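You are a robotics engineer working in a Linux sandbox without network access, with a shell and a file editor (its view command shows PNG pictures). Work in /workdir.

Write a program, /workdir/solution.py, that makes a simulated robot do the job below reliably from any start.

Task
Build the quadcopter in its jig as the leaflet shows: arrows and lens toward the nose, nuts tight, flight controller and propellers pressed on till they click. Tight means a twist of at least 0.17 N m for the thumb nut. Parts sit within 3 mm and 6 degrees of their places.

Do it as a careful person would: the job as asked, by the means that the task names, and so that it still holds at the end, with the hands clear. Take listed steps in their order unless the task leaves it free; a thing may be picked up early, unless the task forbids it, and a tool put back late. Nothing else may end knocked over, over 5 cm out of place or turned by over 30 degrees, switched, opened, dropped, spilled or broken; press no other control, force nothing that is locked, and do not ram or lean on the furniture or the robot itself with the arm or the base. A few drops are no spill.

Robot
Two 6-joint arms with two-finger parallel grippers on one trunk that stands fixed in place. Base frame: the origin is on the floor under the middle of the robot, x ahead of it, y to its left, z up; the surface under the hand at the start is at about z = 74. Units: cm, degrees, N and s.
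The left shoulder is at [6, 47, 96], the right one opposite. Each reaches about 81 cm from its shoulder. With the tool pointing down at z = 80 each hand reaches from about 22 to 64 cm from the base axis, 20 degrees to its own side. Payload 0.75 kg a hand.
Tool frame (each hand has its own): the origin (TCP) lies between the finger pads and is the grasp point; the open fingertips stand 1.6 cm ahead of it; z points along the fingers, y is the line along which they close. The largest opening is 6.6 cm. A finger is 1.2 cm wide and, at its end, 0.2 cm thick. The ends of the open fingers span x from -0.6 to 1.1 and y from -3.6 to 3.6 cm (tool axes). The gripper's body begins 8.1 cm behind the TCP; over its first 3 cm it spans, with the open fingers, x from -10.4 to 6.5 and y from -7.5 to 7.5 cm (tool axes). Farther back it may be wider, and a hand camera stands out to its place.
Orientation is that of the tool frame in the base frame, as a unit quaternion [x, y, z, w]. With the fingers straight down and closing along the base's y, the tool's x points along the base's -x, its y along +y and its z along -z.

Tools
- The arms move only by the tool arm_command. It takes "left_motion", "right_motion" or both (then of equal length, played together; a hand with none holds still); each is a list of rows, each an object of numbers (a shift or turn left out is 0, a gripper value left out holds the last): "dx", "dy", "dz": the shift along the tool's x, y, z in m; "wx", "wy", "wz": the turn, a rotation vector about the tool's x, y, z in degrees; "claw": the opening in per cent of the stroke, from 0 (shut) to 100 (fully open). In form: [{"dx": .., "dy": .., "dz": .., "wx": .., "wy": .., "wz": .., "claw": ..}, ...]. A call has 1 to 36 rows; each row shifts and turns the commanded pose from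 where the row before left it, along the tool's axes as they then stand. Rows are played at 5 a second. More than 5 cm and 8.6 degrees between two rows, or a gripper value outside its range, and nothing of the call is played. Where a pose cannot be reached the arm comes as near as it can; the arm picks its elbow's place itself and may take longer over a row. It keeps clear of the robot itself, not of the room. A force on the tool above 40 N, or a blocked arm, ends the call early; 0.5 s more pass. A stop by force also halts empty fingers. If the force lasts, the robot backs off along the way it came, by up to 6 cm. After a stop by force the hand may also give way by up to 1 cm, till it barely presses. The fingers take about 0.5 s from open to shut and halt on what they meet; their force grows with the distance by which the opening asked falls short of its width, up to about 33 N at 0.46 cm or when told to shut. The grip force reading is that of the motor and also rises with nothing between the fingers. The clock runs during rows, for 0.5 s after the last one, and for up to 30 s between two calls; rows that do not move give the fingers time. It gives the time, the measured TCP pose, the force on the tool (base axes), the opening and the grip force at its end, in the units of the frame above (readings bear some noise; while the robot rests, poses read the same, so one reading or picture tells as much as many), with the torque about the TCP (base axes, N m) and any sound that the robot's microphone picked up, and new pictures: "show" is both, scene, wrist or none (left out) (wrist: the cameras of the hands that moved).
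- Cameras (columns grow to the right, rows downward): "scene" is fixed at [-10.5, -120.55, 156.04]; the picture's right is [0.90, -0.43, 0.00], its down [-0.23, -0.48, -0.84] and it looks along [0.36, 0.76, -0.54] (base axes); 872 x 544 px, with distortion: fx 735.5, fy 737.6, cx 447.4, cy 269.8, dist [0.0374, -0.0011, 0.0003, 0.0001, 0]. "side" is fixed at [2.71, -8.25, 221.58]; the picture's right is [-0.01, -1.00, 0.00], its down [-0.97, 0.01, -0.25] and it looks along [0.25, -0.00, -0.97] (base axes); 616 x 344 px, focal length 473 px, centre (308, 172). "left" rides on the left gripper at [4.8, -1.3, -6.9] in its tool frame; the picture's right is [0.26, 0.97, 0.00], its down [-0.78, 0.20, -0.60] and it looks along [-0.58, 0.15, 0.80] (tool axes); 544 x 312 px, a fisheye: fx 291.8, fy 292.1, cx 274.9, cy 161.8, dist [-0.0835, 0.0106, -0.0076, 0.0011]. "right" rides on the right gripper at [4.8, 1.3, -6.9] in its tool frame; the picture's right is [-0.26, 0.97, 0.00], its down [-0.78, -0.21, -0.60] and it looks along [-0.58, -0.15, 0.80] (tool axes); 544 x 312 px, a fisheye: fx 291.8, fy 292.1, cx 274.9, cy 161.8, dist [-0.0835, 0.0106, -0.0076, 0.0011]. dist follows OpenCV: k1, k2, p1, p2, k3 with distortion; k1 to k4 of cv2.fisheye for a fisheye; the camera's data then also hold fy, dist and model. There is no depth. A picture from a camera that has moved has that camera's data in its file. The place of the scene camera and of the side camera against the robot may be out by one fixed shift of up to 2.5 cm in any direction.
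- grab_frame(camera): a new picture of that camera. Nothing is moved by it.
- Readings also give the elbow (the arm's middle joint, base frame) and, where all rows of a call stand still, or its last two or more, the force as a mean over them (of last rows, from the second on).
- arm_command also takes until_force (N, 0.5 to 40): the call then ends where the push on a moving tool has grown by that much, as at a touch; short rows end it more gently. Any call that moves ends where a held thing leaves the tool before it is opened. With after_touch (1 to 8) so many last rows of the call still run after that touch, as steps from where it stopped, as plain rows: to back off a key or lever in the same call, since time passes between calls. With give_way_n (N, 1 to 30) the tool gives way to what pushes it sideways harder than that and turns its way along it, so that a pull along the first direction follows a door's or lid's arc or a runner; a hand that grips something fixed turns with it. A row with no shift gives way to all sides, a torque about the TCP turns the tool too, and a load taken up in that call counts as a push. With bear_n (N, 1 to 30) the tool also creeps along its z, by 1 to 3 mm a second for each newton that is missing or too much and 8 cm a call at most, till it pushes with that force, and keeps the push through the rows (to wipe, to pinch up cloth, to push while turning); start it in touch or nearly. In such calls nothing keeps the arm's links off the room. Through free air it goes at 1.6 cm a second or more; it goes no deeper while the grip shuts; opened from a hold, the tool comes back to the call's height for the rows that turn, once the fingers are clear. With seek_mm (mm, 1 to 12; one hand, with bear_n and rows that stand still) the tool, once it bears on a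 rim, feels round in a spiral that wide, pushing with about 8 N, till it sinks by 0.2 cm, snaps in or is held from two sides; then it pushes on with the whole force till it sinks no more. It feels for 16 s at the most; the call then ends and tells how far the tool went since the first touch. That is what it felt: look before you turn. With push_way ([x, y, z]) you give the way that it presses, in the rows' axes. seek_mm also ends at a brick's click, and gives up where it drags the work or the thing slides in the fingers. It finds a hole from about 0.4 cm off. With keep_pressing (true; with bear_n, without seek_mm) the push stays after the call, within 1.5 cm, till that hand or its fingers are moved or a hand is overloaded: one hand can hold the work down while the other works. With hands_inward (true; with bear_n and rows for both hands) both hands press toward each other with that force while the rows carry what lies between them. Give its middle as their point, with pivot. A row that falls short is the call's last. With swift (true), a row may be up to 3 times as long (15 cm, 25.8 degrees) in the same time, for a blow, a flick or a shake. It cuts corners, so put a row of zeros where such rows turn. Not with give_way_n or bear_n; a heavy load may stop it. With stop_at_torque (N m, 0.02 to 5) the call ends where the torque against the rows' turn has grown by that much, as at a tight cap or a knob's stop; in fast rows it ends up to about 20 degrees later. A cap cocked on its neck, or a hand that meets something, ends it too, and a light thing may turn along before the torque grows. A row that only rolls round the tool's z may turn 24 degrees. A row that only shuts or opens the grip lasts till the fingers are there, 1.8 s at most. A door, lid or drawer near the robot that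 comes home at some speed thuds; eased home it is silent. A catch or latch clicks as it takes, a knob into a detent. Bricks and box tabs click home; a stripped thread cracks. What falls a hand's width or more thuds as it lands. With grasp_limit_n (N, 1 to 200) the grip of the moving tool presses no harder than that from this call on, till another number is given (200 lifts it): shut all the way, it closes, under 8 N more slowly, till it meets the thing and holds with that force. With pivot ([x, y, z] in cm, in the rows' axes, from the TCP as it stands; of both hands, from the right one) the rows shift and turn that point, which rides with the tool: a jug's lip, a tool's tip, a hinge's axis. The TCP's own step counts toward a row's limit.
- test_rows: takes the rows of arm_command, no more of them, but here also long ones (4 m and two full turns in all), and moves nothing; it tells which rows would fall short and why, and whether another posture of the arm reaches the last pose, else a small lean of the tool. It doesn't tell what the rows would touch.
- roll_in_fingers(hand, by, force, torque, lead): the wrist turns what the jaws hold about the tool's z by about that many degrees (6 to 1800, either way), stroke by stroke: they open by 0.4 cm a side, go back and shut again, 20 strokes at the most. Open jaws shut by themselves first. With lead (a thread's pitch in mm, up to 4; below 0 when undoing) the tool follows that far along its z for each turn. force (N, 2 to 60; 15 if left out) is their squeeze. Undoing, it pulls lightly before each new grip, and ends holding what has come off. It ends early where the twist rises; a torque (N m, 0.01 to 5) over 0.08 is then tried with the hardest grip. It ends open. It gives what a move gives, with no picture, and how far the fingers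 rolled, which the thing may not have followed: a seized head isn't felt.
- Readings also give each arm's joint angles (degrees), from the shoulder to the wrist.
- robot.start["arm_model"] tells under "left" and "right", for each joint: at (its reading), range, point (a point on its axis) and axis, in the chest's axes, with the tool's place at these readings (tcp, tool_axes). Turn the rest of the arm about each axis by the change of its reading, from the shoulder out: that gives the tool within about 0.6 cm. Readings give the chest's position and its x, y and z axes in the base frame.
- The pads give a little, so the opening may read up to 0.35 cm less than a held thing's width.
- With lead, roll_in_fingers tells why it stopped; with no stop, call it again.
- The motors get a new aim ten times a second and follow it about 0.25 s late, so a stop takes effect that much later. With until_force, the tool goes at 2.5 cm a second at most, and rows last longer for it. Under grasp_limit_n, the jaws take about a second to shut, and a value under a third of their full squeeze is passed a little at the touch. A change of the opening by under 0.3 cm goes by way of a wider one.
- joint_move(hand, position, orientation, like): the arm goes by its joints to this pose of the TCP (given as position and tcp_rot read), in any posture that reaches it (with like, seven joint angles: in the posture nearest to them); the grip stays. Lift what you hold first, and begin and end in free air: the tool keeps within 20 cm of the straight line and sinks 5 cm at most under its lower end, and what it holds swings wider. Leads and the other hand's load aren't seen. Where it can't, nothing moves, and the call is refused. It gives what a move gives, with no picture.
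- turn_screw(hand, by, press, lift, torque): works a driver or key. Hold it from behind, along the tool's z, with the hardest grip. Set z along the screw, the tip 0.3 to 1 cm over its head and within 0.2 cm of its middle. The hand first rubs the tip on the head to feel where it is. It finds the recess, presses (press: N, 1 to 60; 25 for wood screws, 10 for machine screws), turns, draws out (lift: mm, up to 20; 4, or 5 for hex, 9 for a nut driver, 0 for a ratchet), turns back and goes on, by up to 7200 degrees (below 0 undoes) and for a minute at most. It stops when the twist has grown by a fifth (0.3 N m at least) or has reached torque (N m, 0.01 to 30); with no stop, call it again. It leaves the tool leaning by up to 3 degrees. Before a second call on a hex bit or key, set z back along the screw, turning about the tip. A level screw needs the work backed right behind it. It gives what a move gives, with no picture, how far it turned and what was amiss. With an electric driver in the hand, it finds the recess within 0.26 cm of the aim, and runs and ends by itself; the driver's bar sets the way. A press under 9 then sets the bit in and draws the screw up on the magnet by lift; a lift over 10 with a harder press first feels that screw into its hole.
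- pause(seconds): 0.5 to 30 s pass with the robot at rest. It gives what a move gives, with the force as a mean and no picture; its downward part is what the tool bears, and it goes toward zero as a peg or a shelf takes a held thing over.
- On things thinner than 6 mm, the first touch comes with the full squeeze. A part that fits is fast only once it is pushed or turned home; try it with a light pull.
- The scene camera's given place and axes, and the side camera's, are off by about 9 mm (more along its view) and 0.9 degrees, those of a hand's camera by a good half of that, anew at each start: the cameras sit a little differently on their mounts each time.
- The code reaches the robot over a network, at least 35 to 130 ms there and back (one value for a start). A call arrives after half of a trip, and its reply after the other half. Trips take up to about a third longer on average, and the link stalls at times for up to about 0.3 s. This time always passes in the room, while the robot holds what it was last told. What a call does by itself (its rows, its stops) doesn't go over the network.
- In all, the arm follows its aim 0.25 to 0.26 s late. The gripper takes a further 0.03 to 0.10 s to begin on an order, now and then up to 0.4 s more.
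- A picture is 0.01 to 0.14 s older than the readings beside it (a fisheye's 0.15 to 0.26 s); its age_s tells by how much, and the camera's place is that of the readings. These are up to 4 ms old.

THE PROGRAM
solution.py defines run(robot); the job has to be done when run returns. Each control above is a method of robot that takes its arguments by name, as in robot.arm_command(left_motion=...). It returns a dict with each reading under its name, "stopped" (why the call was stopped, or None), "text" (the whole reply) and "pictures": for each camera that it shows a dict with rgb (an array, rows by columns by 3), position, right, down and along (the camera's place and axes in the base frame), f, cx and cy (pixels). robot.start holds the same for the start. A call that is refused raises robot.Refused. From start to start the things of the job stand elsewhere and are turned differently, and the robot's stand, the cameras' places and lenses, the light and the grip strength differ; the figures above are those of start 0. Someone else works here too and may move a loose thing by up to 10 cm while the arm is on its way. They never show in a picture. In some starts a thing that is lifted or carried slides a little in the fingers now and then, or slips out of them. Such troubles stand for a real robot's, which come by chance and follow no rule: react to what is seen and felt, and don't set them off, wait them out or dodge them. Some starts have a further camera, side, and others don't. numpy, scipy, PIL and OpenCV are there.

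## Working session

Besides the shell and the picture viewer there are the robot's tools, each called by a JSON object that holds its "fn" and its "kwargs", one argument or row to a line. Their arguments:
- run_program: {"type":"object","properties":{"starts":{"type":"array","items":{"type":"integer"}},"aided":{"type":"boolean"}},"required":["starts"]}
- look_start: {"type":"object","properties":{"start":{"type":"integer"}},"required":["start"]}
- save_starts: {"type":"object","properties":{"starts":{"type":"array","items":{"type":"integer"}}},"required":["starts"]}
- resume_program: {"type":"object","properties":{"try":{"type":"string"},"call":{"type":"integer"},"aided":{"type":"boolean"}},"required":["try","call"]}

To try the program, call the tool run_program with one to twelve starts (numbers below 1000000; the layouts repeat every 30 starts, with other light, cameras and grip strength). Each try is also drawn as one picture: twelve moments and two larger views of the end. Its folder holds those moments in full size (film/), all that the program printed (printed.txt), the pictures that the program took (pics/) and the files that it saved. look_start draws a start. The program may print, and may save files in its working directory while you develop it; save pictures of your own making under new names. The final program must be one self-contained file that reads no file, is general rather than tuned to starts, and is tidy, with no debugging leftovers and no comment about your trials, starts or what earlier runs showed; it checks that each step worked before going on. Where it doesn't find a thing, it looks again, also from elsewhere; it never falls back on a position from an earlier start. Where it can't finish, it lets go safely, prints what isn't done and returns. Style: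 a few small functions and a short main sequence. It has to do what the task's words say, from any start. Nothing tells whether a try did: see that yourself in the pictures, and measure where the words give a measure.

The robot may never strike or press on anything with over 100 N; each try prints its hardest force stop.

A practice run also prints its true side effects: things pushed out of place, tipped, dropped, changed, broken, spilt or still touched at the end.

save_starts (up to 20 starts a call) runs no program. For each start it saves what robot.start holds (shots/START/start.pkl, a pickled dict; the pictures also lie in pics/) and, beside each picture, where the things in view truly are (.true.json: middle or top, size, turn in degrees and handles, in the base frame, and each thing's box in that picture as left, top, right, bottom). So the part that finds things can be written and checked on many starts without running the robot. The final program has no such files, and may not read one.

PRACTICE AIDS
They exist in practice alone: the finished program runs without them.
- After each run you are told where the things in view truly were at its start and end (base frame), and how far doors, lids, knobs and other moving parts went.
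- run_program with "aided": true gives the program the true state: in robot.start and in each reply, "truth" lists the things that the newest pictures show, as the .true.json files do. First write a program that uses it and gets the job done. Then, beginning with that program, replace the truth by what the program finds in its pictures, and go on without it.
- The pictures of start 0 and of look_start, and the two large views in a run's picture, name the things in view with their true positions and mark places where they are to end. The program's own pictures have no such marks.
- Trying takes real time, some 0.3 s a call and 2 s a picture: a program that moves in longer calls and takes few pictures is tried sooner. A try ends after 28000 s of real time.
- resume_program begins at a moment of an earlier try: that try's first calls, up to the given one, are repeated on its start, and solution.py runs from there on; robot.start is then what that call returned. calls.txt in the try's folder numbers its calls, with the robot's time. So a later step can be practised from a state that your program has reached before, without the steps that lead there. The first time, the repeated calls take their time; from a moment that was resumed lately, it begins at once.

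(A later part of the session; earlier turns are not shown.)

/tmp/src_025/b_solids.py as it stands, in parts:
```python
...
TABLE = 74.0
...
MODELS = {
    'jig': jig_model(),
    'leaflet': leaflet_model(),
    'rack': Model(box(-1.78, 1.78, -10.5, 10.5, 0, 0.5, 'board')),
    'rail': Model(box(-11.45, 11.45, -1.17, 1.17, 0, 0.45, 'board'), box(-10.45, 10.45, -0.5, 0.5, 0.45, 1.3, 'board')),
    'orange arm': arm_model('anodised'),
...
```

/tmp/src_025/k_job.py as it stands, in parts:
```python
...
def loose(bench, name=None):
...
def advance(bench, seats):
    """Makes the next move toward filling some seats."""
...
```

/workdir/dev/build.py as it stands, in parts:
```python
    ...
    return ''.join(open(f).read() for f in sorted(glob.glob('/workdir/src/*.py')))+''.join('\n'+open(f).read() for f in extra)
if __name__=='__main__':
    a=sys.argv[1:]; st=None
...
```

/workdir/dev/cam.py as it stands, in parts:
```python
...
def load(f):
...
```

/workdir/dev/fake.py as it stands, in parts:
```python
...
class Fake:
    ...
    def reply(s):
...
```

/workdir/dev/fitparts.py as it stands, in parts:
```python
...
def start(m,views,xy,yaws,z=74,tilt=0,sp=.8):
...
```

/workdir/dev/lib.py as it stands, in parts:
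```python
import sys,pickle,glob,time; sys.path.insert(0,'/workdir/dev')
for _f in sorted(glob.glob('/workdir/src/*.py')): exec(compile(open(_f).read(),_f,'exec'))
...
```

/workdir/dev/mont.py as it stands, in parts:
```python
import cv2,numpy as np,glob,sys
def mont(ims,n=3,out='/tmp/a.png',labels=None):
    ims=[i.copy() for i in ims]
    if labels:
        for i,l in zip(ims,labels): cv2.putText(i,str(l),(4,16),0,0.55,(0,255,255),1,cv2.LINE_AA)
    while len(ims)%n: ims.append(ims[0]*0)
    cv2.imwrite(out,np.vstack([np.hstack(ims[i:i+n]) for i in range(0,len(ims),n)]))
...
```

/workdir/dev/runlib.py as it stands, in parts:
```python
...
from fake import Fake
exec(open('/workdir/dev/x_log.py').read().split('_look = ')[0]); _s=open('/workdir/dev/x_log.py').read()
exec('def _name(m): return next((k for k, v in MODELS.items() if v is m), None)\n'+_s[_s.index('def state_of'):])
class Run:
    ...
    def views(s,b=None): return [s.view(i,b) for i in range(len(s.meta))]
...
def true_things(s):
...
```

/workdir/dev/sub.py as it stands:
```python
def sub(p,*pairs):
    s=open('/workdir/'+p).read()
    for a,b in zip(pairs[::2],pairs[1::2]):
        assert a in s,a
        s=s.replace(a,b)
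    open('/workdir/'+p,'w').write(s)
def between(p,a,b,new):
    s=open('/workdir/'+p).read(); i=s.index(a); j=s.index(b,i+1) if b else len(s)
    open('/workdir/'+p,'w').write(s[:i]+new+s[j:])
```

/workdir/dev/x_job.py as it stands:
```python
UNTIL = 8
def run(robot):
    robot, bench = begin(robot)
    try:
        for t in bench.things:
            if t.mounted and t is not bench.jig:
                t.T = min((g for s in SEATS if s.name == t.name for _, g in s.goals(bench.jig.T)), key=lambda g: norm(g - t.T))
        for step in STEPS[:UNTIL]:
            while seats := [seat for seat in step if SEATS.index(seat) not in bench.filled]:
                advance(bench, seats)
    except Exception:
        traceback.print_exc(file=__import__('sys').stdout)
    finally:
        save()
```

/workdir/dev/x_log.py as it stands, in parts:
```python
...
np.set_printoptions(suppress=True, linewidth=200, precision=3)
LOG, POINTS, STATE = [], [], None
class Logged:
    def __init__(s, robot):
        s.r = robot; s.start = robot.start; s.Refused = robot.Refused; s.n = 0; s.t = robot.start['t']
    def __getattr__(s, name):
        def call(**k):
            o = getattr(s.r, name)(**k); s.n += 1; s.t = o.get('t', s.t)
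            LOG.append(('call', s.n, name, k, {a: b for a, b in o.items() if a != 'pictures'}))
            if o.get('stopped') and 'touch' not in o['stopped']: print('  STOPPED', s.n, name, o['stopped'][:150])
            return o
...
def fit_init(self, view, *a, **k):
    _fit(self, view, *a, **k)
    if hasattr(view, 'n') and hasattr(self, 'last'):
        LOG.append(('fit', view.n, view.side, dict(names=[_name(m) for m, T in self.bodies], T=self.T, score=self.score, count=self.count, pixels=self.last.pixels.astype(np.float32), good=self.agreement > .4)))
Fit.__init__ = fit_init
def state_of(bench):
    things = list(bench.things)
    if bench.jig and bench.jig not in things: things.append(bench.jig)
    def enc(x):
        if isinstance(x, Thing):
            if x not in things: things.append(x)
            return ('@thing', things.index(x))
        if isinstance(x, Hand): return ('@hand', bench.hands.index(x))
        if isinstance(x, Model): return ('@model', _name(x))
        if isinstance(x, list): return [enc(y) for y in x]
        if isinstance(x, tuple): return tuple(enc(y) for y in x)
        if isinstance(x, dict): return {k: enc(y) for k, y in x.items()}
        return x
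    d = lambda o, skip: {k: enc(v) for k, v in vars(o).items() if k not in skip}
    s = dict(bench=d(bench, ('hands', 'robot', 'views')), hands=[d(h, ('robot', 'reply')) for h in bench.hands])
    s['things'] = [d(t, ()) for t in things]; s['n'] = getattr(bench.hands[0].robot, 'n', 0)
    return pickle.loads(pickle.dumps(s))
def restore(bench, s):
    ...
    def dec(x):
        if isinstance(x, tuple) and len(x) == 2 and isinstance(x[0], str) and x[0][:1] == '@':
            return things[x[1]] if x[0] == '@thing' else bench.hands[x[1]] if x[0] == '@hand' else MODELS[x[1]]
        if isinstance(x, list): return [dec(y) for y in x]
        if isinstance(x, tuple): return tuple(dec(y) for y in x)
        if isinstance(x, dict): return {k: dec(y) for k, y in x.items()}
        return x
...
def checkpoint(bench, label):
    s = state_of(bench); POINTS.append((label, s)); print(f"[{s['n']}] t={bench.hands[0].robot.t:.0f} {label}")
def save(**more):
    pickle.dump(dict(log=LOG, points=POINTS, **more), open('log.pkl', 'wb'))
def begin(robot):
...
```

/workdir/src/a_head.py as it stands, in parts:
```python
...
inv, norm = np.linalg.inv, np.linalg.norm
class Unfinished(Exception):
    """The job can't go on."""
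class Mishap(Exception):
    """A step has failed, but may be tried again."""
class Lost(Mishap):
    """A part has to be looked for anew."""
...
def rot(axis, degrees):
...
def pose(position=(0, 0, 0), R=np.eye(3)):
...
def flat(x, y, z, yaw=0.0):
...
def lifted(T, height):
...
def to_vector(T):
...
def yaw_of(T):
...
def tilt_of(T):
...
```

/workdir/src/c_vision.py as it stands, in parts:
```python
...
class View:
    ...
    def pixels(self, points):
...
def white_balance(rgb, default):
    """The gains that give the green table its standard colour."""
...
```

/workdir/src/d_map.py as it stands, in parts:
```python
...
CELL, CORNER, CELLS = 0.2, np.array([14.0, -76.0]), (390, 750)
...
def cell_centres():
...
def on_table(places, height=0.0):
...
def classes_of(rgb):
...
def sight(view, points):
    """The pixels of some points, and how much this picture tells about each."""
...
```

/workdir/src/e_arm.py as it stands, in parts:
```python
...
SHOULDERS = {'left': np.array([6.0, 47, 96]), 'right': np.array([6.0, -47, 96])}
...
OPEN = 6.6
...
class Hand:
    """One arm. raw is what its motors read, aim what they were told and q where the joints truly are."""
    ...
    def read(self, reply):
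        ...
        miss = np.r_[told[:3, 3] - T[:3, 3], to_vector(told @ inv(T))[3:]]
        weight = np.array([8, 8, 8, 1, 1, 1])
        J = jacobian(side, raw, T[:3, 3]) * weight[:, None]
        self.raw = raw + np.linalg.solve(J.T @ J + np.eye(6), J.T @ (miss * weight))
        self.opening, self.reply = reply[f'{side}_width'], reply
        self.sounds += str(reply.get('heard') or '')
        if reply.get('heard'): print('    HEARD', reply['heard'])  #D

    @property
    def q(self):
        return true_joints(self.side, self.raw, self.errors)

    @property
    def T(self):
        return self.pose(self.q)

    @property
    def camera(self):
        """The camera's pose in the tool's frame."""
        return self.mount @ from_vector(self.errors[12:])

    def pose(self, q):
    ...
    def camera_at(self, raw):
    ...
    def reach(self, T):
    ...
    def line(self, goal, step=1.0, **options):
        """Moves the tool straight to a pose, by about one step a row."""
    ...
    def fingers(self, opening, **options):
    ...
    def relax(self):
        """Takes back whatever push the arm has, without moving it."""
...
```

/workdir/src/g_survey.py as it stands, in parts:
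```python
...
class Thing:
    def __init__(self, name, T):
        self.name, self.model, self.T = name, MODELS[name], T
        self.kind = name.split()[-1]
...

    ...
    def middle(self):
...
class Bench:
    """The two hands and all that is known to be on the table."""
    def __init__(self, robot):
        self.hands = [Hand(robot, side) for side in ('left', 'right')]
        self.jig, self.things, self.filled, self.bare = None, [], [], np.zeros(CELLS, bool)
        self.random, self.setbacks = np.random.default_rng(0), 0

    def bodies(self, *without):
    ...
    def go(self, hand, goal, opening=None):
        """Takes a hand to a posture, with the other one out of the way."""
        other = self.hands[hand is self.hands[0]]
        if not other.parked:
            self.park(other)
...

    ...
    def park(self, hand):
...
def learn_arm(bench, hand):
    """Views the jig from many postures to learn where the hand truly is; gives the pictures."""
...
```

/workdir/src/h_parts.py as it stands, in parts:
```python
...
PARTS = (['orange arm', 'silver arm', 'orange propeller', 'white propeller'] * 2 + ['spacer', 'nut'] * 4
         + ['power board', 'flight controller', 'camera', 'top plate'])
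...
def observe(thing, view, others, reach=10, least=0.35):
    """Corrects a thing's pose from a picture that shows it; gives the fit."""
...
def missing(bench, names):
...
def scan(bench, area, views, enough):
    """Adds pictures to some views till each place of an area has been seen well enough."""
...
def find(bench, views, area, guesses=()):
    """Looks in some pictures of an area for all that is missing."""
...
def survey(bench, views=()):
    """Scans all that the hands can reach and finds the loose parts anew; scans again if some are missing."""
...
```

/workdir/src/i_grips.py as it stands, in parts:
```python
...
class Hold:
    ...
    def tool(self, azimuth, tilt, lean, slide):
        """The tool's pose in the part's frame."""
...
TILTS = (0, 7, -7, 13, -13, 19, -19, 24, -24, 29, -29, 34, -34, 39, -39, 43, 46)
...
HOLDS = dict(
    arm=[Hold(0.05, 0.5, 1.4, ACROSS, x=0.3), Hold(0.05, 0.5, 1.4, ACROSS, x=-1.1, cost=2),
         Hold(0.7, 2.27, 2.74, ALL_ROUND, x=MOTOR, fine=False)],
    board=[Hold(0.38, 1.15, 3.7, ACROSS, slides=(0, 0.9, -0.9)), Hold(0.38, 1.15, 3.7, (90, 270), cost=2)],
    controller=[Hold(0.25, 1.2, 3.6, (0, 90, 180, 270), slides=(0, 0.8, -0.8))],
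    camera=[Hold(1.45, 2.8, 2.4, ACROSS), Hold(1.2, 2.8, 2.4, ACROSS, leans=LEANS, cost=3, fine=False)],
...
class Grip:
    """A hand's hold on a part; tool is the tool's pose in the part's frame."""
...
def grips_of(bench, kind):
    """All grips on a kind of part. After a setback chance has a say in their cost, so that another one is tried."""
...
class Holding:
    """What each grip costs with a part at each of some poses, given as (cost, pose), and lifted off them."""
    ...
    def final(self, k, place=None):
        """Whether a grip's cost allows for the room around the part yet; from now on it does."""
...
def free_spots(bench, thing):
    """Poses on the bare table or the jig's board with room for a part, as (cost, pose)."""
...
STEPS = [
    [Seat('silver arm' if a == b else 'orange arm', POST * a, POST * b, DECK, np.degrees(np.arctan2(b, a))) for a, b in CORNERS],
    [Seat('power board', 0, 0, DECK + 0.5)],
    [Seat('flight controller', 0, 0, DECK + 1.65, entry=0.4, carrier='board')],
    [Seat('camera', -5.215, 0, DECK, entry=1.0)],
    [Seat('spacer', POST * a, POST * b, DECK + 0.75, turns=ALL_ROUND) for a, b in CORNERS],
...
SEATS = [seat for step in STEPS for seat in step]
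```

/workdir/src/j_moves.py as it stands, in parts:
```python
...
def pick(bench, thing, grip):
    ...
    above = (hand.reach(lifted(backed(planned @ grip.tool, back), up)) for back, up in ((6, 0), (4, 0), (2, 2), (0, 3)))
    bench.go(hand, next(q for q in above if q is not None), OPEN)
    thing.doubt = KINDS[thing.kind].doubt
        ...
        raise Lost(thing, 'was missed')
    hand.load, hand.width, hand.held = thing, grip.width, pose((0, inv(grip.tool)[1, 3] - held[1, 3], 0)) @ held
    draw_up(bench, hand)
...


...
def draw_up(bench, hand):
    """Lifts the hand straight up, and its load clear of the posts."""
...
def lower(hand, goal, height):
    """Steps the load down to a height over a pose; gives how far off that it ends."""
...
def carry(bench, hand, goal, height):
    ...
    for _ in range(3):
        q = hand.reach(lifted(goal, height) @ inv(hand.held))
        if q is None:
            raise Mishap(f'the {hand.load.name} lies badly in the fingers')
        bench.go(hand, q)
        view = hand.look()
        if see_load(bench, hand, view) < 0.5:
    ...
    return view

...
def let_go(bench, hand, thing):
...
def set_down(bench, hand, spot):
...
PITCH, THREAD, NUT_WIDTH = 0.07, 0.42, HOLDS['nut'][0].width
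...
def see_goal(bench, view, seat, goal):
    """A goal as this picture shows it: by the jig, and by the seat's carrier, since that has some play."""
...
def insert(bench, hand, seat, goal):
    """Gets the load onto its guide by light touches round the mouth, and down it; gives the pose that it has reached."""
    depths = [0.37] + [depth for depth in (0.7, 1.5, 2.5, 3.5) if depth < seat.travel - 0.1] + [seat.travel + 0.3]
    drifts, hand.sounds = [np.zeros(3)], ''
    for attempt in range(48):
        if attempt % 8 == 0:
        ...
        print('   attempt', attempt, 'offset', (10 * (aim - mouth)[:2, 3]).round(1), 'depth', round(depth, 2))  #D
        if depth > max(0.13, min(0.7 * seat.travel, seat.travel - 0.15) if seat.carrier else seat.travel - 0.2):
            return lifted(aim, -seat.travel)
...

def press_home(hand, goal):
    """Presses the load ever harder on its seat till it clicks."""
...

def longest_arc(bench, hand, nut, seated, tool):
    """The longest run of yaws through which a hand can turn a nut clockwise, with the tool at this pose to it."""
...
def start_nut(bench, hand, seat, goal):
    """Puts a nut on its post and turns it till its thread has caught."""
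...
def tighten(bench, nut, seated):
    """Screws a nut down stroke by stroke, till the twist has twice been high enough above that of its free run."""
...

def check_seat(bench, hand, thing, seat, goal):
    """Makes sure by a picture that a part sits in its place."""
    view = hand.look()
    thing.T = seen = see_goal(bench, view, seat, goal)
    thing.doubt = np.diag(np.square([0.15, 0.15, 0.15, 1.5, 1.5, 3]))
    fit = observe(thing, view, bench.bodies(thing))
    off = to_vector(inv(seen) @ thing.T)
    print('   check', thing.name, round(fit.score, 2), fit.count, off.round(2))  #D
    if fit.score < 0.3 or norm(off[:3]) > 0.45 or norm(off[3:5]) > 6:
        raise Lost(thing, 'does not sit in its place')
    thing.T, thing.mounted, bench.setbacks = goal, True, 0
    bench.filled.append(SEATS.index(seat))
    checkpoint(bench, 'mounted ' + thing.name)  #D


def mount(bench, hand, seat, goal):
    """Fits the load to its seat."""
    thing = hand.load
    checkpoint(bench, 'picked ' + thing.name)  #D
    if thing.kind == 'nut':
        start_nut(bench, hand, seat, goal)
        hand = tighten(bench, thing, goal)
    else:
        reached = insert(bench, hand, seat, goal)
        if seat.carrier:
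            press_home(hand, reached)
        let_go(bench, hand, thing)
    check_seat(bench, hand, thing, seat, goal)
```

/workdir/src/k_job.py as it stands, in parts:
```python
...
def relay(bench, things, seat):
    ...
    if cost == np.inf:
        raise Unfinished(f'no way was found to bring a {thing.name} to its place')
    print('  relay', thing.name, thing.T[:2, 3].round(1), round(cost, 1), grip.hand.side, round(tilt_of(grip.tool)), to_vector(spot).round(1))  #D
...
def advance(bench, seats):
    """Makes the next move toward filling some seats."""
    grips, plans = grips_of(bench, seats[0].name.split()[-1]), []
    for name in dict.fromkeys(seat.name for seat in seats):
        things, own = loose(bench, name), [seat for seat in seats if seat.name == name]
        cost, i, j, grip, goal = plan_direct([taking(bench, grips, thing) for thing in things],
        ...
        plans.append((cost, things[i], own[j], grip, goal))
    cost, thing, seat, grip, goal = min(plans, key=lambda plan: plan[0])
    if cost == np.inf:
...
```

```bash
cd /workdir; python3 - <<'E'
import sys; sys.path.insert(0,'dev')
from sub import *
sub('src/g_survey.py',"""        other = self.hands[hand is self.hands[0]]
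""","""        if goal is None:
            raise Mishap('a pose is out of reach')
        other = self.hands[hand is self.hands[0]]
""","self.random, self.setbacks = np.random.default_rng(0), 0","self.lost, self.setbacks, self.random = [], 0, np.random.default_rng(0)")
sub('src/j_moves.py',"next(q for q in above if q is not None), OPEN)","next((q for q in above if q is not None), None), OPEN)",
"""        q = hand.reach(lifted(goal, height) @ inv(hand.held))
        if q is None:
            raise Mishap(f'the {hand.load.name} lies badly in the fingers')
        bench.go(hand, q)
""","""        bench.go(hand, hand.reach(lifted(goal, height) @ inv(hand.held)))
""","    hand.load, hand.width, hand.held = thing,","    thing.source = thing.T\n    hand.load, hand.width, hand.held = thing,")
sub('src/g_survey.py',"self.name, self.model, self.T = name, MODELS[name], T","self.name, self.model, self.T, self.source = name, MODELS[name], T, T")
between('src/j_moves.py',"def press_home(","def longest_arc(",'''def click_on(bench, hand, seat, goal):
    """Puts the load on its carrier and presses it ever harder till it clicks."""
    hand.sounds = ''
    try:
        reached = insert(bench, hand, seat, goal)
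        for depth in (0.6, 0.9, 1.2, 1.6, 2.0):
            if not hand.clicked:
                lower(hand, reached, -depth)
    except Mishap:
        if not hand.clicked:
            raise
    if not hand.clicked:
        raise Mishap(f'the {seat.name} does not click')


''')
sub('src/j_moves.py',"    drifts, hand.sounds = [np.zeros(3)], ''\n","    drifts = [np.zeros(3)]\n",
"        if depth > max(0.13,","        if (seat.carrier and hand.clicked) or depth > max(0.13,")
sub('src/e_arm.py',"""    @property
    def camera(self):""","""    @property
    def clicked(self):
        return 'snap' in self.sounds or 'click' in self.sounds

    @property
    def camera(self):""")
between('src/j_moves.py',"def check_seat(",None,'''def check_seat(bench, hand, thing, seat, goal):
    """Makes sure by a picture that a part sits in its place."""
    view = hand.look()
    thing.T = seen = see_goal(bench, view, seat, goal)
    thing.doubt = np.diag(np.square([0.15, 0.15, 0.15, 1.5, 1.5, 3]))
    fit = observe(thing, view, bench.bodies(thing))
    off = to_vector(inv(seen) @ thing.T)
    print('   check', thing.name, round(fit.score, 2), fit.count, off.round(2))  #D
    if seat.carrier: return  #D
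    if fit.score < 0.3 or norm(off[:3]) > 0.45 or norm(off[3:5]) > 6:
        raise Lost(thing, 'does not sit in its place')


def note_done(bench, thing, seat, goal):
    thing.T, thing.mounted, bench.setbacks = goal, True, 0
    bench.filled.append(SEATS.index(seat))


def screw_down(bench, nut, seat, goal):
    check_seat(bench, tighten(bench, nut, goal), nut, seat, goal)
    note_done(bench, nut, seat, goal)


def mount(bench, hand, seat, goal):
    """Fits the load to its seat."""
    thing = hand.load
    checkpoint(bench, 'picked ' + thing.name)  #D
    if thing.kind == 'nut':
        start_nut(bench, hand, seat, goal)
        screw_down(bench, thing, seat, goal)
    elif seat.carrier:
        click_on(bench, hand, seat, goal)
        hand.load = None
        note_done(bench, thing, seat, goal)
        let_go(bench, hand, thing)
        check_seat(bench, hand, thing, seat, goal); thing.T = goal  #D
    else:
        insert(bench, hand, seat, goal)
        let_go(bench, hand, thing)
        check_seat(bench, hand, thing, seat, goal)
        note_done(bench, thing, seat, goal)
''')
sub('src/k_job.py',"""    grips, plans = grips_of(bench, seats[0].name.split()[-1]), []
    for name in dict.fromkeys(seat.name for seat in seats):
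""","""    for nut, seat in itertools.product(loose(bench, 'nut'), seats):
        if seat.name == 'nut' and distance_to_post(bench, nut, seat) < 0.6:
            return screw_down(bench, nut, seat, bench.jig.T @ seat.T)
    grips, plans = grips_of(bench, seats[0].name.split()[-1]), []
    for name in dict.fromkeys(seat.name for seat in seats if loose(bench, seat.name)):
""","""    cost, thing, seat, grip, goal = min(plans,""","""    if not plans:
        raise Mishap(f'no {seats[0].name} is to be seen')
    cost, thing, seat, grip, goal = min(plans,""",
"distance_to_post(bench, nut, seat) < 0.6","norm((nut.T - lifted(bench.jig.T @ seat.T, THREAD / 2))[:3, 3]) < 0.6",
"raise Unfinished(f'no way was found","raise Mishap(f'no way was found")
open('src/k_job.py','a').write('''

def put_aside(bench, hand):
    """Sets the load down on the handiest free spot, or else where it came from."""
    thing = hand.load
    draw_up(bench, hand)
    spots = Holding([Grip(hand, inv(hand.held), hand.width)], [*free_spots(bench, thing), (20, thing.source)], 4, bench.bodies(thing))
    while not spots.final(0):
        pass
    set_down(bench, hand, spots.poses[spots.costs.argmin() if spots.least < np.inf else -1])


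def free_hands(bench):
    """Leaves both hands empty and above the work."""
    for hand in bench.hands:
        if hand.load:
            put_aside(bench, hand)
        elif hand.T[2, 3] < TABLE + 11:
            hand.relax()
            hand.fingers(hand.opening + 0.7)
            hand.line(lifted(hand.T, 5))


def find_again(bench, thing):
    """Looks for a lost part round its last place and on the open seats."""
    away = norm(cell_centres() - thing.middle[:2], axis=2)
    views, thing.doubt = [], np.diag(np.square([0.4, 0.4, 0.4, 5, 5, 6]))
    guesses = [Thing(thing.name, lifted(bench.jig.T @ seat.T, THREAD / 2))
               for k, seat in enumerate(SEATS) if seat.name == thing.name and k not in bench.filled]
    scan(bench, (away < 11) & (cell_centres()[..., 0] > 24), views, 1.8)
    find(bench, views, away < 17, [thing, *guesses])


def recover(bench, seats):
    """Gets ready to go on after a mishap."""
    free_hands(bench)
    while bench.lost:
        find_again(bench, bench.lost.pop())
    if bench.setbacks % 4 == 0 or any(name == seat.name for name in missing(bench, PARTS) for seat in seats):
        survey(bench)


def fill(bench, step):
    """Fills the seats of one step of the leaflet, and gets over mishaps on the way."""
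    troubled = False
    while seats := [seat for seat in step if SEATS.index(seat) not in bench.filled]:
        try:
            if troubled:
                recover(bench, seats)
            troubled = False
            checkpoint(bench, f'ready {len(bench.filled)}')  #D
            advance(bench, seats)
        except Mishap as mishap:
            print('Trying again:', mishap)
            if isinstance(mishap, Lost) and not mishap.thing.mounted:
                bench.things.remove(mishap.thing)
                bench.lost.append(mishap.thing)
            troubled, bench.setbacks = True, bench.setbacks + 1
            checkpoint(bench, f'MISHAP {mishap}')  #D
            if bench.setbacks > 9:
                raise Unfinished(mishap) from mishap


def withdraw(bench):
    for _ in range(3):
        try:
            free_hands(bench)
            for hand in sorted(bench.hands, key=lambda hand: hand.parked):
                bench.park(hand)
            return
        except Mishap as mishap:
            print('Trying again:', mishap)


def run(robot):
    bench = Bench(robot)
    try:
        survey(bench, [view for hand in bench.hands for view in learn_arm(bench, hand)])
        for step in STEPS:
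            fill(bench, step)
    except (Unfinished, Mishap) as trouble:
        print(f'Stopped, as {trouble}. Not mounted:', ', '.join(seat.name for k, seat in enumerate(SEATS) if k not in bench.filled))
    withdraw(bench)
''')
open('dev/x_job.py','w').write('''
def run(robot):
    robot, bench = begin(robot)
    try:
        try:
            if not STATE:
                survey(bench, [view for hand in bench.hands for view in learn_arm(bench, hand)])
            elif bench.lost or any(hand.load for hand in bench.hands):
                recover(bench, [next(seat for k, seat in enumerate(SEATS) if k not in bench.filled)])
            for step in STEPS:
                fill(bench, step)
        except (Unfinished, Mishap) as trouble:
            print(f'Stopped, as {trouble}. Not mounted:', ', '.join(seat.name for k, seat in enumerate(SEATS) if k not in bench.filled))
        withdraw(bench)
    except Exception:
        traceback.print_exc(file=__import__('sys').stdout)
    finally:
        save()
        summary(robot, bench)
''')
sub('dev/x_log.py',"LOG, POINTS, STATE = [], [], None\n","""LOG, POINTS, STATE = [], [], None
import builtins, resource
NOTES, TRACE = [], open('trace.txt', 'w', buffering=1)
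def print(*a, **k):
    builtins.print(*a, file=TRACE)
    if str(a[0]).startswith(('Trying', 'Stopped', '  STOPPED')): NOTES.append(f'[{LOG and LOG[-1][1]}] ' + ' '.join(map(str, a))[:110].replace('Trying again: ', ''))
def summary(robot, bench):
    builtins.print('; '.join(NOTES[:14]), f'| filled {len(bench.filled)} cpu {time.process_time():.0f} rss {resource.getrusage(0).ru_maxrss // 1000}')
""","{a: b for a, b in o.items() if a != 'pictures'}))","{a: b for a, b in o.items() if a not in ('pictures', 'text')}))",
"LOG.append(('call', s.n, name, k, ","LOG.append(('call', s.n, name, {a: len(b) * [0] if 'motion' in a else b for a, b in k.items()}, ",
"good=self.agreement > .4)))","good=self.agreement > .4, body=self.T @ self.bodies[0][1])))",
"pixels=self.last.pixels.astype(np.float32)","pixels=self.last.pixels.astype(np.float16)",
"    s['things'] = [d(t, ()) for t in things]; s['n']","    s['bench']['bare'] = ('@bits', np.packbits(bench.bare))\n    s['things'] = [d(t, ()) for t in things]; s['n']",
"            return things[x[1]] if","            if x[0] == '@bits': return np.unpackbits(x[1])[:CELLS[0] * CELLS[1]].reshape(CELLS) > 0\n            return things[x[1]] if",
"{label}\")\n","{label}\")\n    if 'MISHAP' in label: save()\n")
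E
cat > /tmp/t_scan.py <<'E'
import sys; sys.path.insert(0,'/workdir/dev')
from runlib import *
import lib,resource
r=Run('009_start2'); b=r.bench(); vs=r.views(b); b.things=[]
n=[0]
def look(h):
    v=vs[0 if h.side=='left' else -1]; import copy; v=copy.copy(v); v.T=h.camera_at(h.raw); n[0]+=1; print(h.side,v.T[:3,3].round(),round(tilt_of(v.T))); return v
Hand.look=look
def jump(h,aim): h.aim=aim; h.robot.r.q[h.side]=aim; h.read(h.robot.r.reply())
Hand.jump=jump
b.hands[1].robot=b.hands[0].robot
lv=[v for v in vs if v.side=='left'][:10]+[v for v in vs if v.side=='right'][:10]
places = cell_centres()
beyond = np.minimum(*(norm(places - shoulder[:2], axis=2) for shoulder in SHOULDERS.values())) - 75
beyond = np.max([beyond, 25 - places[..., 0], abs(places[..., 1]) - 64], axis=0)
t=time.time(); scan(b,beyond<0,lv,.9); print(n,time.time()-t,b.hands[0].robot.t)
w=sum(sight(v,on_table(places))[1] for v in lv); cv2.imwrite('/tmp/a.png',np.uint8(np.clip(w*120,0,255)*(.6+.4*(beyond<0)))[::-1,::-1])
t=time.time(); b.things=[b.jig]; find(b,vs,beyond<6); print(time.time()-t,resource.getrusage(0).ru_maxrss/1e3)
n[0]=0; scan(b,norm(places-(40,-30),axis=2)<11,[],1.8)
E
python3 /tmp/t_scan.py
```

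```text
numpy/linalg/_linalg.py:2431: RuntimeWarning: invalid value encountered in det
  r = _umath_linalg.det(a, signature=signature)
Traceback (most recent call last):
  File "/tmp/t_scan.py", line 16, in <module>
    t=time.time(); scan(b,beyond<0,lv,.9); print(n,time.time()-t,b.hands[0].robot.t)
                   ~~~~^^^^^^^^^^^^^^^^^^
  File "/workdir/src/h_parts.py", line 78, in scan
    if view := bench.look_at(hand, point, 28):
               ~~~~~~~~~~~~~^^^^^^^^^^^^^^^^^
  File "/workdir/src/g_survey.py", line 83, in look_at
    self.go(hand, options[np.argmin(costs + self.random.uniform(0, 5, len(costs)))][0], OPEN)
    ~~~~~~~^^^^^^^^^^^^^^^^^^^^^^^^^^^^^^^^^^^^^^^^^^^^^^^^^^^^^^^^^^^^^^^^^^^^^^^^^^^^^^^^^^
  File "/workdir/src/g_survey.py", line 59, in go
    self.travel(hand, goal, opening)
    ~~~~~~~~~~~^^^^^^^^^^^^^^^^^^^^^
  File "/workdir/src/g_survey.py", line 65, in travel
    hand.follow(route(hand, goal, self.bodies(hand.load), points), opening=opening, swift=not hand.load)
    ~~~~~~~~~~~^^^^^^^^^^^^^^^^^^^^^^^^^^^^^^^^^^^^^^^^^^^^^^^^^^^^^^^^^^^^^^^^^^^^^^^^^^^^^^^^^^^^^^^^^
  File "/workdir/src/e_arm.py", line 175, in follow
    self.play(aims, **options)
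    ~~~~~~~~~^^^^^^^^^^^^^^^^^
  File "/workdir/src/e_arm.py", line 166, in play
    self.send('arm_command', **{f'{self.side}_motion': rows[first:first + 36]}, **options)
    ~~~~~~~~~^^^^^^^^^^^^^^^^^^^^^^^^^^^^^^^^^^^^^^^^^^^^^^^^^^^^^^^^^^^^^^^^^^^^^^^^^^^^^
  File "/workdir/src/e_arm.py", line 133, in send
    self.read(getattr(self.robot, tool)(**arguments))
              ~~~~~~~~~~~~~~~~~~~~~~~~~^^^^^^^^^^^^^
  File "<string>", line 17, in call
  File "/workdir/dev/fake.py", line 17, in arm_command
    s.t+=.6; return s.reply()
                    ~~~~~~~^^
  File "/workdir/dev/fake.py", line 11, in reply
    T=forward(h,s.q[h]); o[h+'_position']=T[:3,3].round(2); o[h+'_tcp_rot']=Rotation.from_matrix(T[:3,:3]).as_quat().round(3); o[h+'_joint angles']=np.insert(s.q[h]*READING_SIGNS[h],2,0).round(1); o[h+'_width']=s.w[h]
                                                                            ~~~~~~~~~~~~~~~~~~~~^^^^^^^^^^
  File "scipy/spatial/transform/_rotation.pyx", line 1159, in scipy.spatial.transform._rotation.Rotation.from_matrix
numpy.linalg.LinAlgError: SVD did not converge
```

View /tmp/a.png

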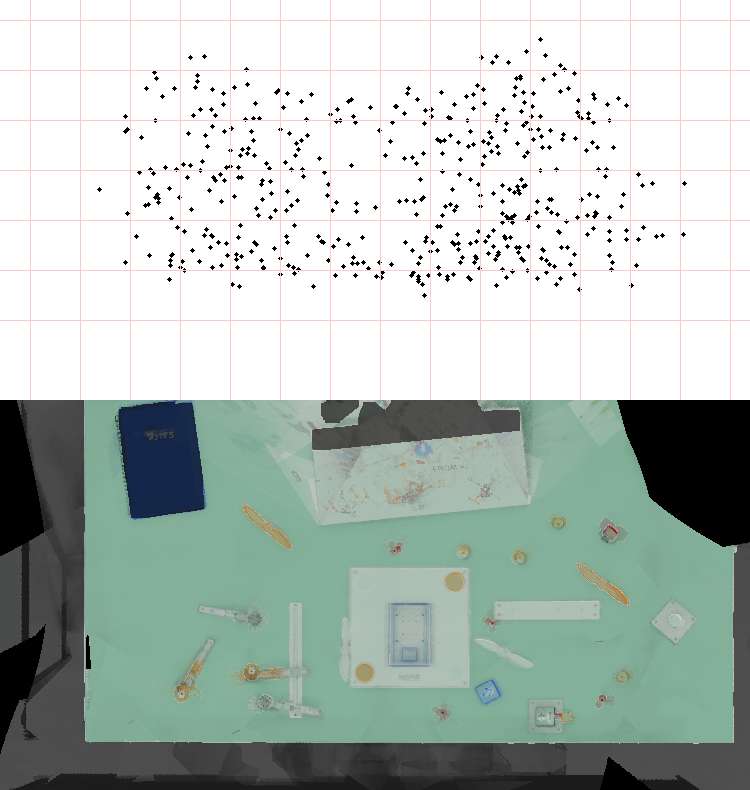

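```bash
cd /workdir; sed -i 's/^b.hands\[1\].robot=b.hands\[0\].robot/for h in b.hands: h.robot.r.q[h.side]=h.aim/' /tmp/t_scan.py; python3 /tmp/t_scan.py
```

```text
   found [('rail', 0.79, [43.7, 35.0, 74.5]), ('rack', 0.79, [54.0, -15.2, 74.4]), ('leaflet', 0.69, [81.6, 12.1, 87.5])] missing []
   found [('orange propeller', 0.74, [65.9, -20.3, 75.0]), ('white propeller', 0.73, [67.6, 45.1, 75.2]), ('white propeller', 0.71, [61.1, -39.2, 75.1]), ('flight controller', 0.69, [72.4, -19.8, 74.5]), ('top plate', 0.65, [32.2, -28.1, 74.6]), ('orange propeller', 0.6, [64.9, 18.8, 75.1]), ('camera', 0.59, [31.2, -16.0, 75.3]), ('nut', 0.59, [49.9, -3.8, 74.8]), ('power board', 0.56, [34.6, 6.5, 74.8]), ('nut', 0.52, [47.2, -19.7, 74.9]), ('nut', 0.51, [34.5, -3.1, 74.8]), ('nut', 0.5, [39.6, -36.5, 74.9]), ('silver arm', 0.44, [59.1, 45.3, 76.0]), ('silver arm', 0.42, [40.7, 50.9, 75.6]), ('spacer', 0.4, [46.2, -27.2, 75.4]), ('orange arm', 0.36, [49.4, 41.0, 75.8]), ('spacer', 0.36, [54.7, -18.3, 75.9]), ('spacer', 0.35, [66.1, -5.2, 75.4]), ('spacer', 0.33, [40.3, -25.1, 75.4]), ('orange arm', 0.26, [41.3, 21.1, 76.1])] missing []
```

View /tmp/a.png

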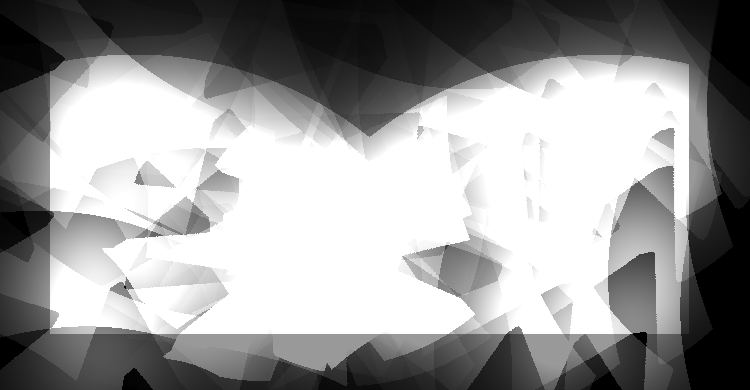

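```bash
cd /workdir; cat trace.txt; rm trace.txt; python3 - <<'E'
import sys; sys.path.insert(0,'dev')
from sub import *
sub('dev/runlib.py',"exec(open('/workdir/dev/x_log.py').read().split('_look = ')[0]);","exec(open('/workdir/dev/x_log.py').read().split('_look = ')[0].replace(\"open('trace.txt', 'w', buffering=1)\",'sys.stdout'));")
E
python3 - <<'E'
import sys; sys.path.insert(0,'/workdir/dev')
from runlib import *
for s in (0,2,5,8,10,17,22,25):
    st=pickle.load(open(f'/tmp/found{s}.pkl','rb'))
    print(s,[(t['name'],t['T'][:2,3].round(1).tolist(),round(yaw_of(t['T']))) for t in st['things'] if t['fixed']])
    print('   ',[(n,p.tolist(),y) for n,p,y in true_things(s) if 'arm' in n])
E
```

```text
right [ 57. -43. 103.] 15
right [ 36. -41. 102.] 25
right [ 61. -27. 103.] 15
right [ 42. -54. 103.] 21
right [ 59. -52. 106.] 24
right [ 27. -53. 102.] 20
right [ 28. -29. 102.] 24
right [ 56. -42. 101.] 52
right [ 60. -57. 100.] 31
right [ 59. -57. 104.] 22
right [ 62. -48. 113.] 23
right [ 56. -11. 100.] 23
right [ 59. -32. 114.] 24
right [ 24. -40. 102.] 20
left [ 51.  52. 102.] 27
left [ 57.  42. 105.] 40
left [ 29.  54. 102.] 27
left [ 70.  55. 103.] 8
left [ 57.  34. 114.] 15
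left [ 39.  56. 102.] 8
left [ 22.  54. 102.] 8
left [ 62.  43. 113.] 11
[22] 2.06733775138855 52.20000000000018
14.073392152786255 243.04
right [ 36. -32. 102.] 19
right [ 37. -33. 102.] 14
right [ 38. -26. 102.] 9
right [ 31. -25. 102.] 5
right [ 46. -33. 102.] 5
0 [('jig', [46.3, -8.1], 0), ('leaflet', [68.8, -10.9], 6), ('rack', [49.8, -35.6], 0), ('rail', [39.9, 14.8], 0)]
    [('orange arm', [38.1, 34.8, 75.8], 149.0), ('silver arm', [30.1, 16.3, 76.3], 80.0), ('orange arm', [36.8, 18.7, 76.3], 94.0), ('silver arm', [48.6, 27.8, 75.8], -101.0)]
2 [('jig', [50.5, 12.3], 0), ('rail', [43.8, 35.0], 1), ('rack', [54.0, -15.2], 0), ('leaflet', [74.2, 12.5], -4)]
    [('orange arm', [50.2, 40.7, 75.8], 161.0), ('silver arm', [59.9, 44.9, 75.8], -91.0), ('orange arm', [41.9, 20.9, 76.2], 174.0), ('silver arm', [41.3, 50.6, 75.8], 13.0)]
5 [('jig', [45.9, 6.9], 0), ('leaflet', [70.0, 6.8], -2), ('rack', [49.2, -20.6], 0), ('rail', [39.5, 29.8], 0)]
    [('orange arm', [29.1, 19.9, 75.8], -68.0), ('silver arm', [37.0, 33.7, 76.3], 88.0), ('orange arm', [44.7, 29.1, 76.3], -118.0), ('silver arm', [36.7, 48.8, 75.8], -161.0)]
8 [('jig', [45.8, 6.8], 0), ('leaflet', [65.1, 20.6], -7), ('rack', [49.1, -20.6], 0), ('rail', [39.4, 29.6], 0)]
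    [('orange arm', [43.0, 47.0, 75.8], -64.0), ('silver arm', [33.0, 46.2, 75.8], -111.0), ('orange arm', [56.6, 47.8, 75.8], -71.0), ('silver arm', [26.8, 28.1, 75.8], -88.0)]
10 [('jig', [46.3, -12.6], 0), ('leaflet', [68.2, -5.8], -7), ('rack', [49.7, -40.1], 0), ('rail', [39.4, 10.2], 0)]
    [('orange arm', [33.0, 14.6, 76.3], 47.0), ('silver arm', [42.6, 0.9, 75.8], 170.0), ('orange arm', [58.0, 0.1, 75.8], -44.0), ('silver arm', [35.3, 30.8, 75.8], -27.0)]
17 [('jig', [46.2, 6.9], 0), ('leaflet', [67.6, -0.1], 4), ('rack', [49.6, -20.5], 0), ('rail', [39.8, 29.7], 0)]
    [('orange arm', [29.4, 17.2, 75.8], 107.0), ('silver arm', [33.0, 41.8, 75.8], 18.0), ('orange arm', [54.2, 16.3, 76.2], 22.0), ('silver arm', [48.0, 23.6, 75.8], 1.0)]
22 [('jig', [50.5, 2.1], 0), ('leaflet', [70.1, 1.7], 4), ('rack', [54.1, -25.4], 0), ('rail', [43.9, 25.1], 0)]
    [('orange arm', [32.8, 27.8, 76.3], 132.0), ('silver arm', [60.1, 14.7, 75.8], -29.0), ('orange arm', [60.4, 24.1, 75.8], -163.0), ('silver arm', [44.5, 40.2, 75.8], -22.0)]
25 [('jig', [46.3, -3.2], 0), ('rack', [49.7, -30.8], 0), ('leaflet', [69.5, 0.9], -1), ('rail', [39.7, 19.6], 0)]
    [('orange arm', [30.0, 39.2, 75.8], -81.0), ('silver arm', [45.9, 34.1, 75.8], -133.0), ('orange arm', [36.2, 8.4, 76.2], 101.0), ('silver arm', [60.3, 25.4, 75.8], -119.0)]
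```

```bash
cd /workdir; cat > dev/jigs.py <<'E'
import sys; sys.path.insert(0,'/workdir/dev')
from runlib import *
out={}
for s in range(30):
    st=pickle.load(open(f'/workdir/shots/{s}/start.pkl','rb')); p=st['pictures']['scene']
    R=np.array([p['right'],p['down'],p['along']]); K=np.array([[p['f'],0,p['cx']],[0,p['fy'],p['cy']],[0,0,1]])
    proj=lambda P,sh: cv2.projectPoints((P+sh-p['position'])@R.T,np.zeros(3),np.zeros(3),K,np.array(p['dist'],float))[0][:,0]
    tt=[t for t in json.load(open(f'/workdir/shots/{s}/pics/000_scene.true.json'))['things'] if 'box' in t and 'arm' not in t['name']]
    P=np.array([t['centre'] for t in tt]); px=np.array([[(t['box'][0]+t['box'][2])/2,(t['box'][1]+t['box'][3])/2] for t in tt])
    sh=least_squares(lambda x:np.r_[(proj(P,x)-px).ravel(),x*.3],np.zeros(3),loss='soft_l1').x
    g=on_table(cell_centres(),.8); m=proj(g.reshape(-1,3),sh).reshape(*CELLS,2).astype(np.float32)
    im=cv2.remap(p['rgb'],m[...,0],m[...,1],cv2.INTER_LINEAR).astype(float); im*=white_balance(p['rgb'],1.0)
    c=classes_of(im); w=np.maximum(c[...,2],c[...,3]).astype(np.float32); ww=cv2.blur(w,(117,117))*117**2-(cv2.blur(w,(135,135))*135**2-cv2.blur(w,(117,117))*117**2)
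    ww[~((abs(cell_centres()-(48,0))<(4,15)).all(-1))]=0; j=cell_centres()[np.unravel_index(ww.argmax(),CELLS)]; out[s]=j; print(s,j.round(1),end='; ')
pickle.dump(out,open('/workdir/dev/jigs.pkl','wb'))
E
python3 dev/jigs.py
cat > dev/t_plan.py <<'E'
import sys; sys.path.insert(0,'/workdir/dev')
from runlib import *
import lib
log=[]
def pick(bench,thing,grip): grip.hand.load=thing
def set_down(bench,hand,spot): hand.load.T=spot; hand.load=None
def mount(bench,hand,seat,goal):
    if seat.name=='nut':
        ways=[(h,t,longest_arc(bench,h,hand.load,goal,t)) for h in bench.hands for t in (HOLDS['nut'][0].tool(0,tilt,0,0) for tilt in TILTS if abs(tilt)<40)]
        h,t,y=max(ways,key=lambda way:np.log(len(way[2]))-tilt_of(way[1])/35); log.append(f'n{h.side[0]}{tilt_of(t):.0f}/{y[0]-y[-1]:.0f}')
    note_done(bench,hand.load,seat,goal); hand.load=None
def pr(*a):
    if a[0]=='  relay' or a[3]>9: log.append(f'{a[0][2].upper()}:{a[1][:9]}({a[3]:.0f},{a[5]})')
vars(lib).update(pick=pick,set_down=set_down,mount=mount,print=pr,checkpoint=lambda *a:0)
J=pickle.load(open('/workdir/dev/jigs.pkl','rb')); base=pickle.load(open('/tmp/found0.pkl','rb'))
def layout(s):
    b=Bench(Logged(Fake(s))); restore(b,base); j=np.array([46.1 if J[s][0]<48.3 else 50.5,J[s][1]]); b.jig.T=flat(*j,TABLE)
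    b.things=[b.jig,Thing('rail',flat(*j+(-6.5,22.8),TABLE)),Thing('rack',flat(*j+(3.5,-27.5),TABLE))]; rng=np.random.default_rng(s)
    for h in b.hands: h.errors=h.errors.copy(); h.errors[:6]=rng.normal(0,2,6)
    for n,p,y in true_things(s):
        if n not in MODELS: continue
        t=Thing(n,np.eye(4)); R=rot('z',y+(0 if 'arm' in n else 90))@(rot('y',-6.75) if 'arm' in n and p[2]<76 else np.eye(3)); t.T=pose(p-R@t.middle,R); b.things.append(t)
    b.bare=(abs(cell_centres()-(47,0))<(22,64)).all(-1)
    for T in [T for c,T in free_spots(b,Thing('nut',np.eye(4))) if c<1 and T[2,3]<74.1][::-1]:
        if len(loose(b,'nut'))<4 and rng.random()<.05 and all(norm(T[:2,3]-o.T[:2,3])>5 for o in loose(b)): b.things.append(Thing('nut',T))
    return b
if __name__=='__main__':
  for s in map(int,sys.argv[1:]):
    b=layout(s); t0=time.time(); log.clear()
    try:
        for step in STEPS:
            while seats := [seat for seat in step if SEATS.index(seat) not in b.filled]:
                advance(b, seats)
                if len(log)>40: raise Mishap('loop')
    except Mishap as e: log.append(f'FAIL {e}')
    print(s,b.jig.T[:2,3].round(1),*log,round(time.time()-t0),flush=True)
E
(OMP_NUM_THREADS=1 python3 dev/t_plan.py $(seq 0 14) > /tmp/p1.txt 2>&1 &  OMP_NUM_THREADS=1 python3 dev/t_plan.py $(seq 15 29) > /tmp/p2.txt 2>&1; wait); cat /tmp/p1.txt /tmp/p2.txt
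```

```text
0 [46.2 -7.8]
1 [50.8 12.2]
2 [51.2 12.8]
3 [45.8  2. ]
4 [45.8  7.2]
5 [46.4  7.2]
6 [46.  2.]
7 [46.2  6.8]
8 [45.8  7.2]
9 [51.2  7. ]
10 [ 46.  -12.8]
11 [45.4 -3. ]
12 [45.8  2. ]
13 [51.  -8.4]
14 [46.  -8.2]
15 [46.6 14.8]
16 [46.2  2. ]
17 [46.   6.8]
18 [46.2 -3. ]
19 [46.2  2. ]
20 [45.8  0.2]
21 [45.8  7. ]
22 [51.   1.8]
23 [45.2  2.8]
24 [46.2 -3. ]
25 [46.  -2.6]
26 [46.  11.8]
27 [50.8 -3. ]
28 [45.8  7.2]
29 [45.8 -2.8]
0 [46.1 -7.8] R:orange ar(1,0) R:silver ar(2,0) nr0/270 nr0/270 nr7/120 nr0/270 R:white pro(10,0) R:orange pr(12,23) 12
1 [50.5 12.2] R:orange ar(2,0) R:power boa(1,0) R:flight co(1,0) R:camera(1,0) M:spacer(11,46) R:spacer(1,0) nl0/270 nl0/270 nl0/270 nl13/135 M:orange pr(11,43) FAIL no way was found to bring a white propeller to its place 12
2 [50.5 12.8] R:orange ar(2,0) R:flight co(10,46) M:spacer(15,46) R:spacer(1,0) R:spacer(13,46) M:top plate(14,46) nl0/270 nl0/270 nl0/270 M:nut(10,46) nl7/120 M:white pro(11,13) R:orange pr(20,21) 11
3 [46.1  2. ] R:silver ar(3,0) nl0/270 nl13/135 nr19/90 FAIL no way was found to bring a nut to its place 6
4 [46.1  7.2] R:silver ar(1,0) R:camera(7,9) nl0/270 nl0/270 nl0/270 nl13/120 R:white pro(12,17) 12
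5 [46.1  7.2] R:power boa(6,0) FAIL no way was found to bring a camera to its place 1
6 [46.1  2. ] R:silver ar(6,0) R:silver ar(6,0) R:orange ar(4,0) nr7/120 nl13/135 nr19/90 nl0/270 10
7 [46.1  6.8] R:power boa(4,0) nl0/270 nl0/270 nl13/120 FAIL no way was found to bring a nut to its place 9
8 [46.1  7.2] R:power boa(4,0) nl0/270 nl0/270 nl0/270 nl13/135 FAIL no way was found to bring a orange propeller to its place 10
9 [50.5  7. ] R:orange ar(4,0) R:silver ar(11,0) R:silver ar(11,0) M:silver ar(10,43) R:power boa(2,0) R:flight co(2,0) R:camera(3,13) nl0/270 nl13/135 nl7/120 nl24/90 13
10 [ 46.1 -12.8] M:silver ar(10,24) R:silver ar(2,0) R:orange ar(6,19) nr0/270 nr0/270 nr0/270 nr0/270 9
11 [46.1 -3. ] M:silver ar(10,34) R:silver ar(6,13) nr7/135 nr13/135 nl24/90 FAIL no way was found to bring a nut to its place 7
12 [46.1  2. ] R:silver ar(7,0) R:silver ar(7,0) nl0/270 nr7/120 nr19/90 nl13/135 R:white pro(14,25) 11
13 [50.5 -8.4] R:silver ar(4,0) R:silver ar(4,0) M:flight co(10,34) nr0/270 nr7/165 nr7/135 nr19/90 R:white pro(18,17) FAIL no way was found to bring a orange propeller to its place 10
14 [46.1 -8.2] R:silver ar(2,0) R:silver ar(2,0) nr0/270 nr0/270 nr7/120 nr0/270 10
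15 [46.1 14.8] R:flight co(6,24) M:spacer(10,46) R:spacer(1,0) M:top plate(12,46) nl0/270 nl0/270 nl0/270 nl0/270 11
16 [46.1  2. ] R:silver ar(6,0) R:silver ar(6,0) nl0/270 nl13/120 nr7/120 FAIL no nut is to be seen 8
17 [46.1  6.8] R:orange ar(3,0) R:flight co(7,34) nl0/270 nl0/270 nl0/270 nl13/120 R:orange pr(19,46) 10
18 [46.1 -3. ] M:silver ar(13,24) R:orange ar(9,0) R:silver ar(2,0) nr0/270 nl24/90 nr7/120 FAIL no way was found to bring a nut to its place 7
19 [46.1  2. ] R:silver ar(6,0) R:orange ar(4,0) nl0/270 nl13/135 nr7/120 nr19/90 R:orange pr(9,16) FAIL no way was found to bring a orange propeller to its place 10
20 [46.1  0.2] R:silver ar(6,0) R:orange ar(5,0) R:silver ar(2,0) R:camera(2,7) nr0/270 nl0/270 nr13/90 FAIL no way was found to bring a nut to its place 11
21 [46.1  7. ] nl0/270 nl0/270 nl13/135 nl0/270 R:white pro(22,40) FAIL no way was found to bring a orange propeller to its place 9
22 [50.5  1.8] R:silver ar(9,0) R:silver ar(10,0) R:orange ar(7,0) R:power boa(6,0) FAIL no way was found to bring a spacer to its place 4
23 [46.1  2.8] R:silver ar(8,0) R:orange ar(4,0) R:silver ar(3,0) R:camera(4,19) nl0/270 nl13/135 nl7/135 FAIL no way was found to bring a nut to its place 11
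24 [46.1 -3. ] R:silver ar(7,0) R:silver ar(8,0) R:silver ar(8,7) R:orange ar(8,0) FAIL no way was found to bring a spacer to its place 6
25 [46.1 -2.6] R:silver ar(5,0) R:silver ar(3,0) R:flight co(6,24) nr0/270 nl13/135 nr13/135 nl24/90 R:white pro(21,36) FAIL no way was found to bring a white propeller to its place 12
26 [46.1 11.8] R:flight co(1,0) R:camera(1,0) M:spacer(9,43) nl0/270 nl0/270 nl0/270 M:nut(15,46) nl0/270 R:orange pr(9,11) R:orange pr(18,30) 14
27 [50.5 -3. ] R:silver ar(5,0) R:silver ar(10,34) R:orange ar(9,0) nr7/165 nr19/90 nr29/75 nr19/90 8
28 [46.1  7.2] R:power boa(4,0) R:camera(2,7) nl0/270 nl0/270 nl0/270 FAIL no way was found to bring a nut to its place 9
29 [46.1 -2.8] R:orange ar(8,0) R:silver ar(4,0) R:silver ar(4,0) FAIL no way was found to bring a flight controller to its place 5
```

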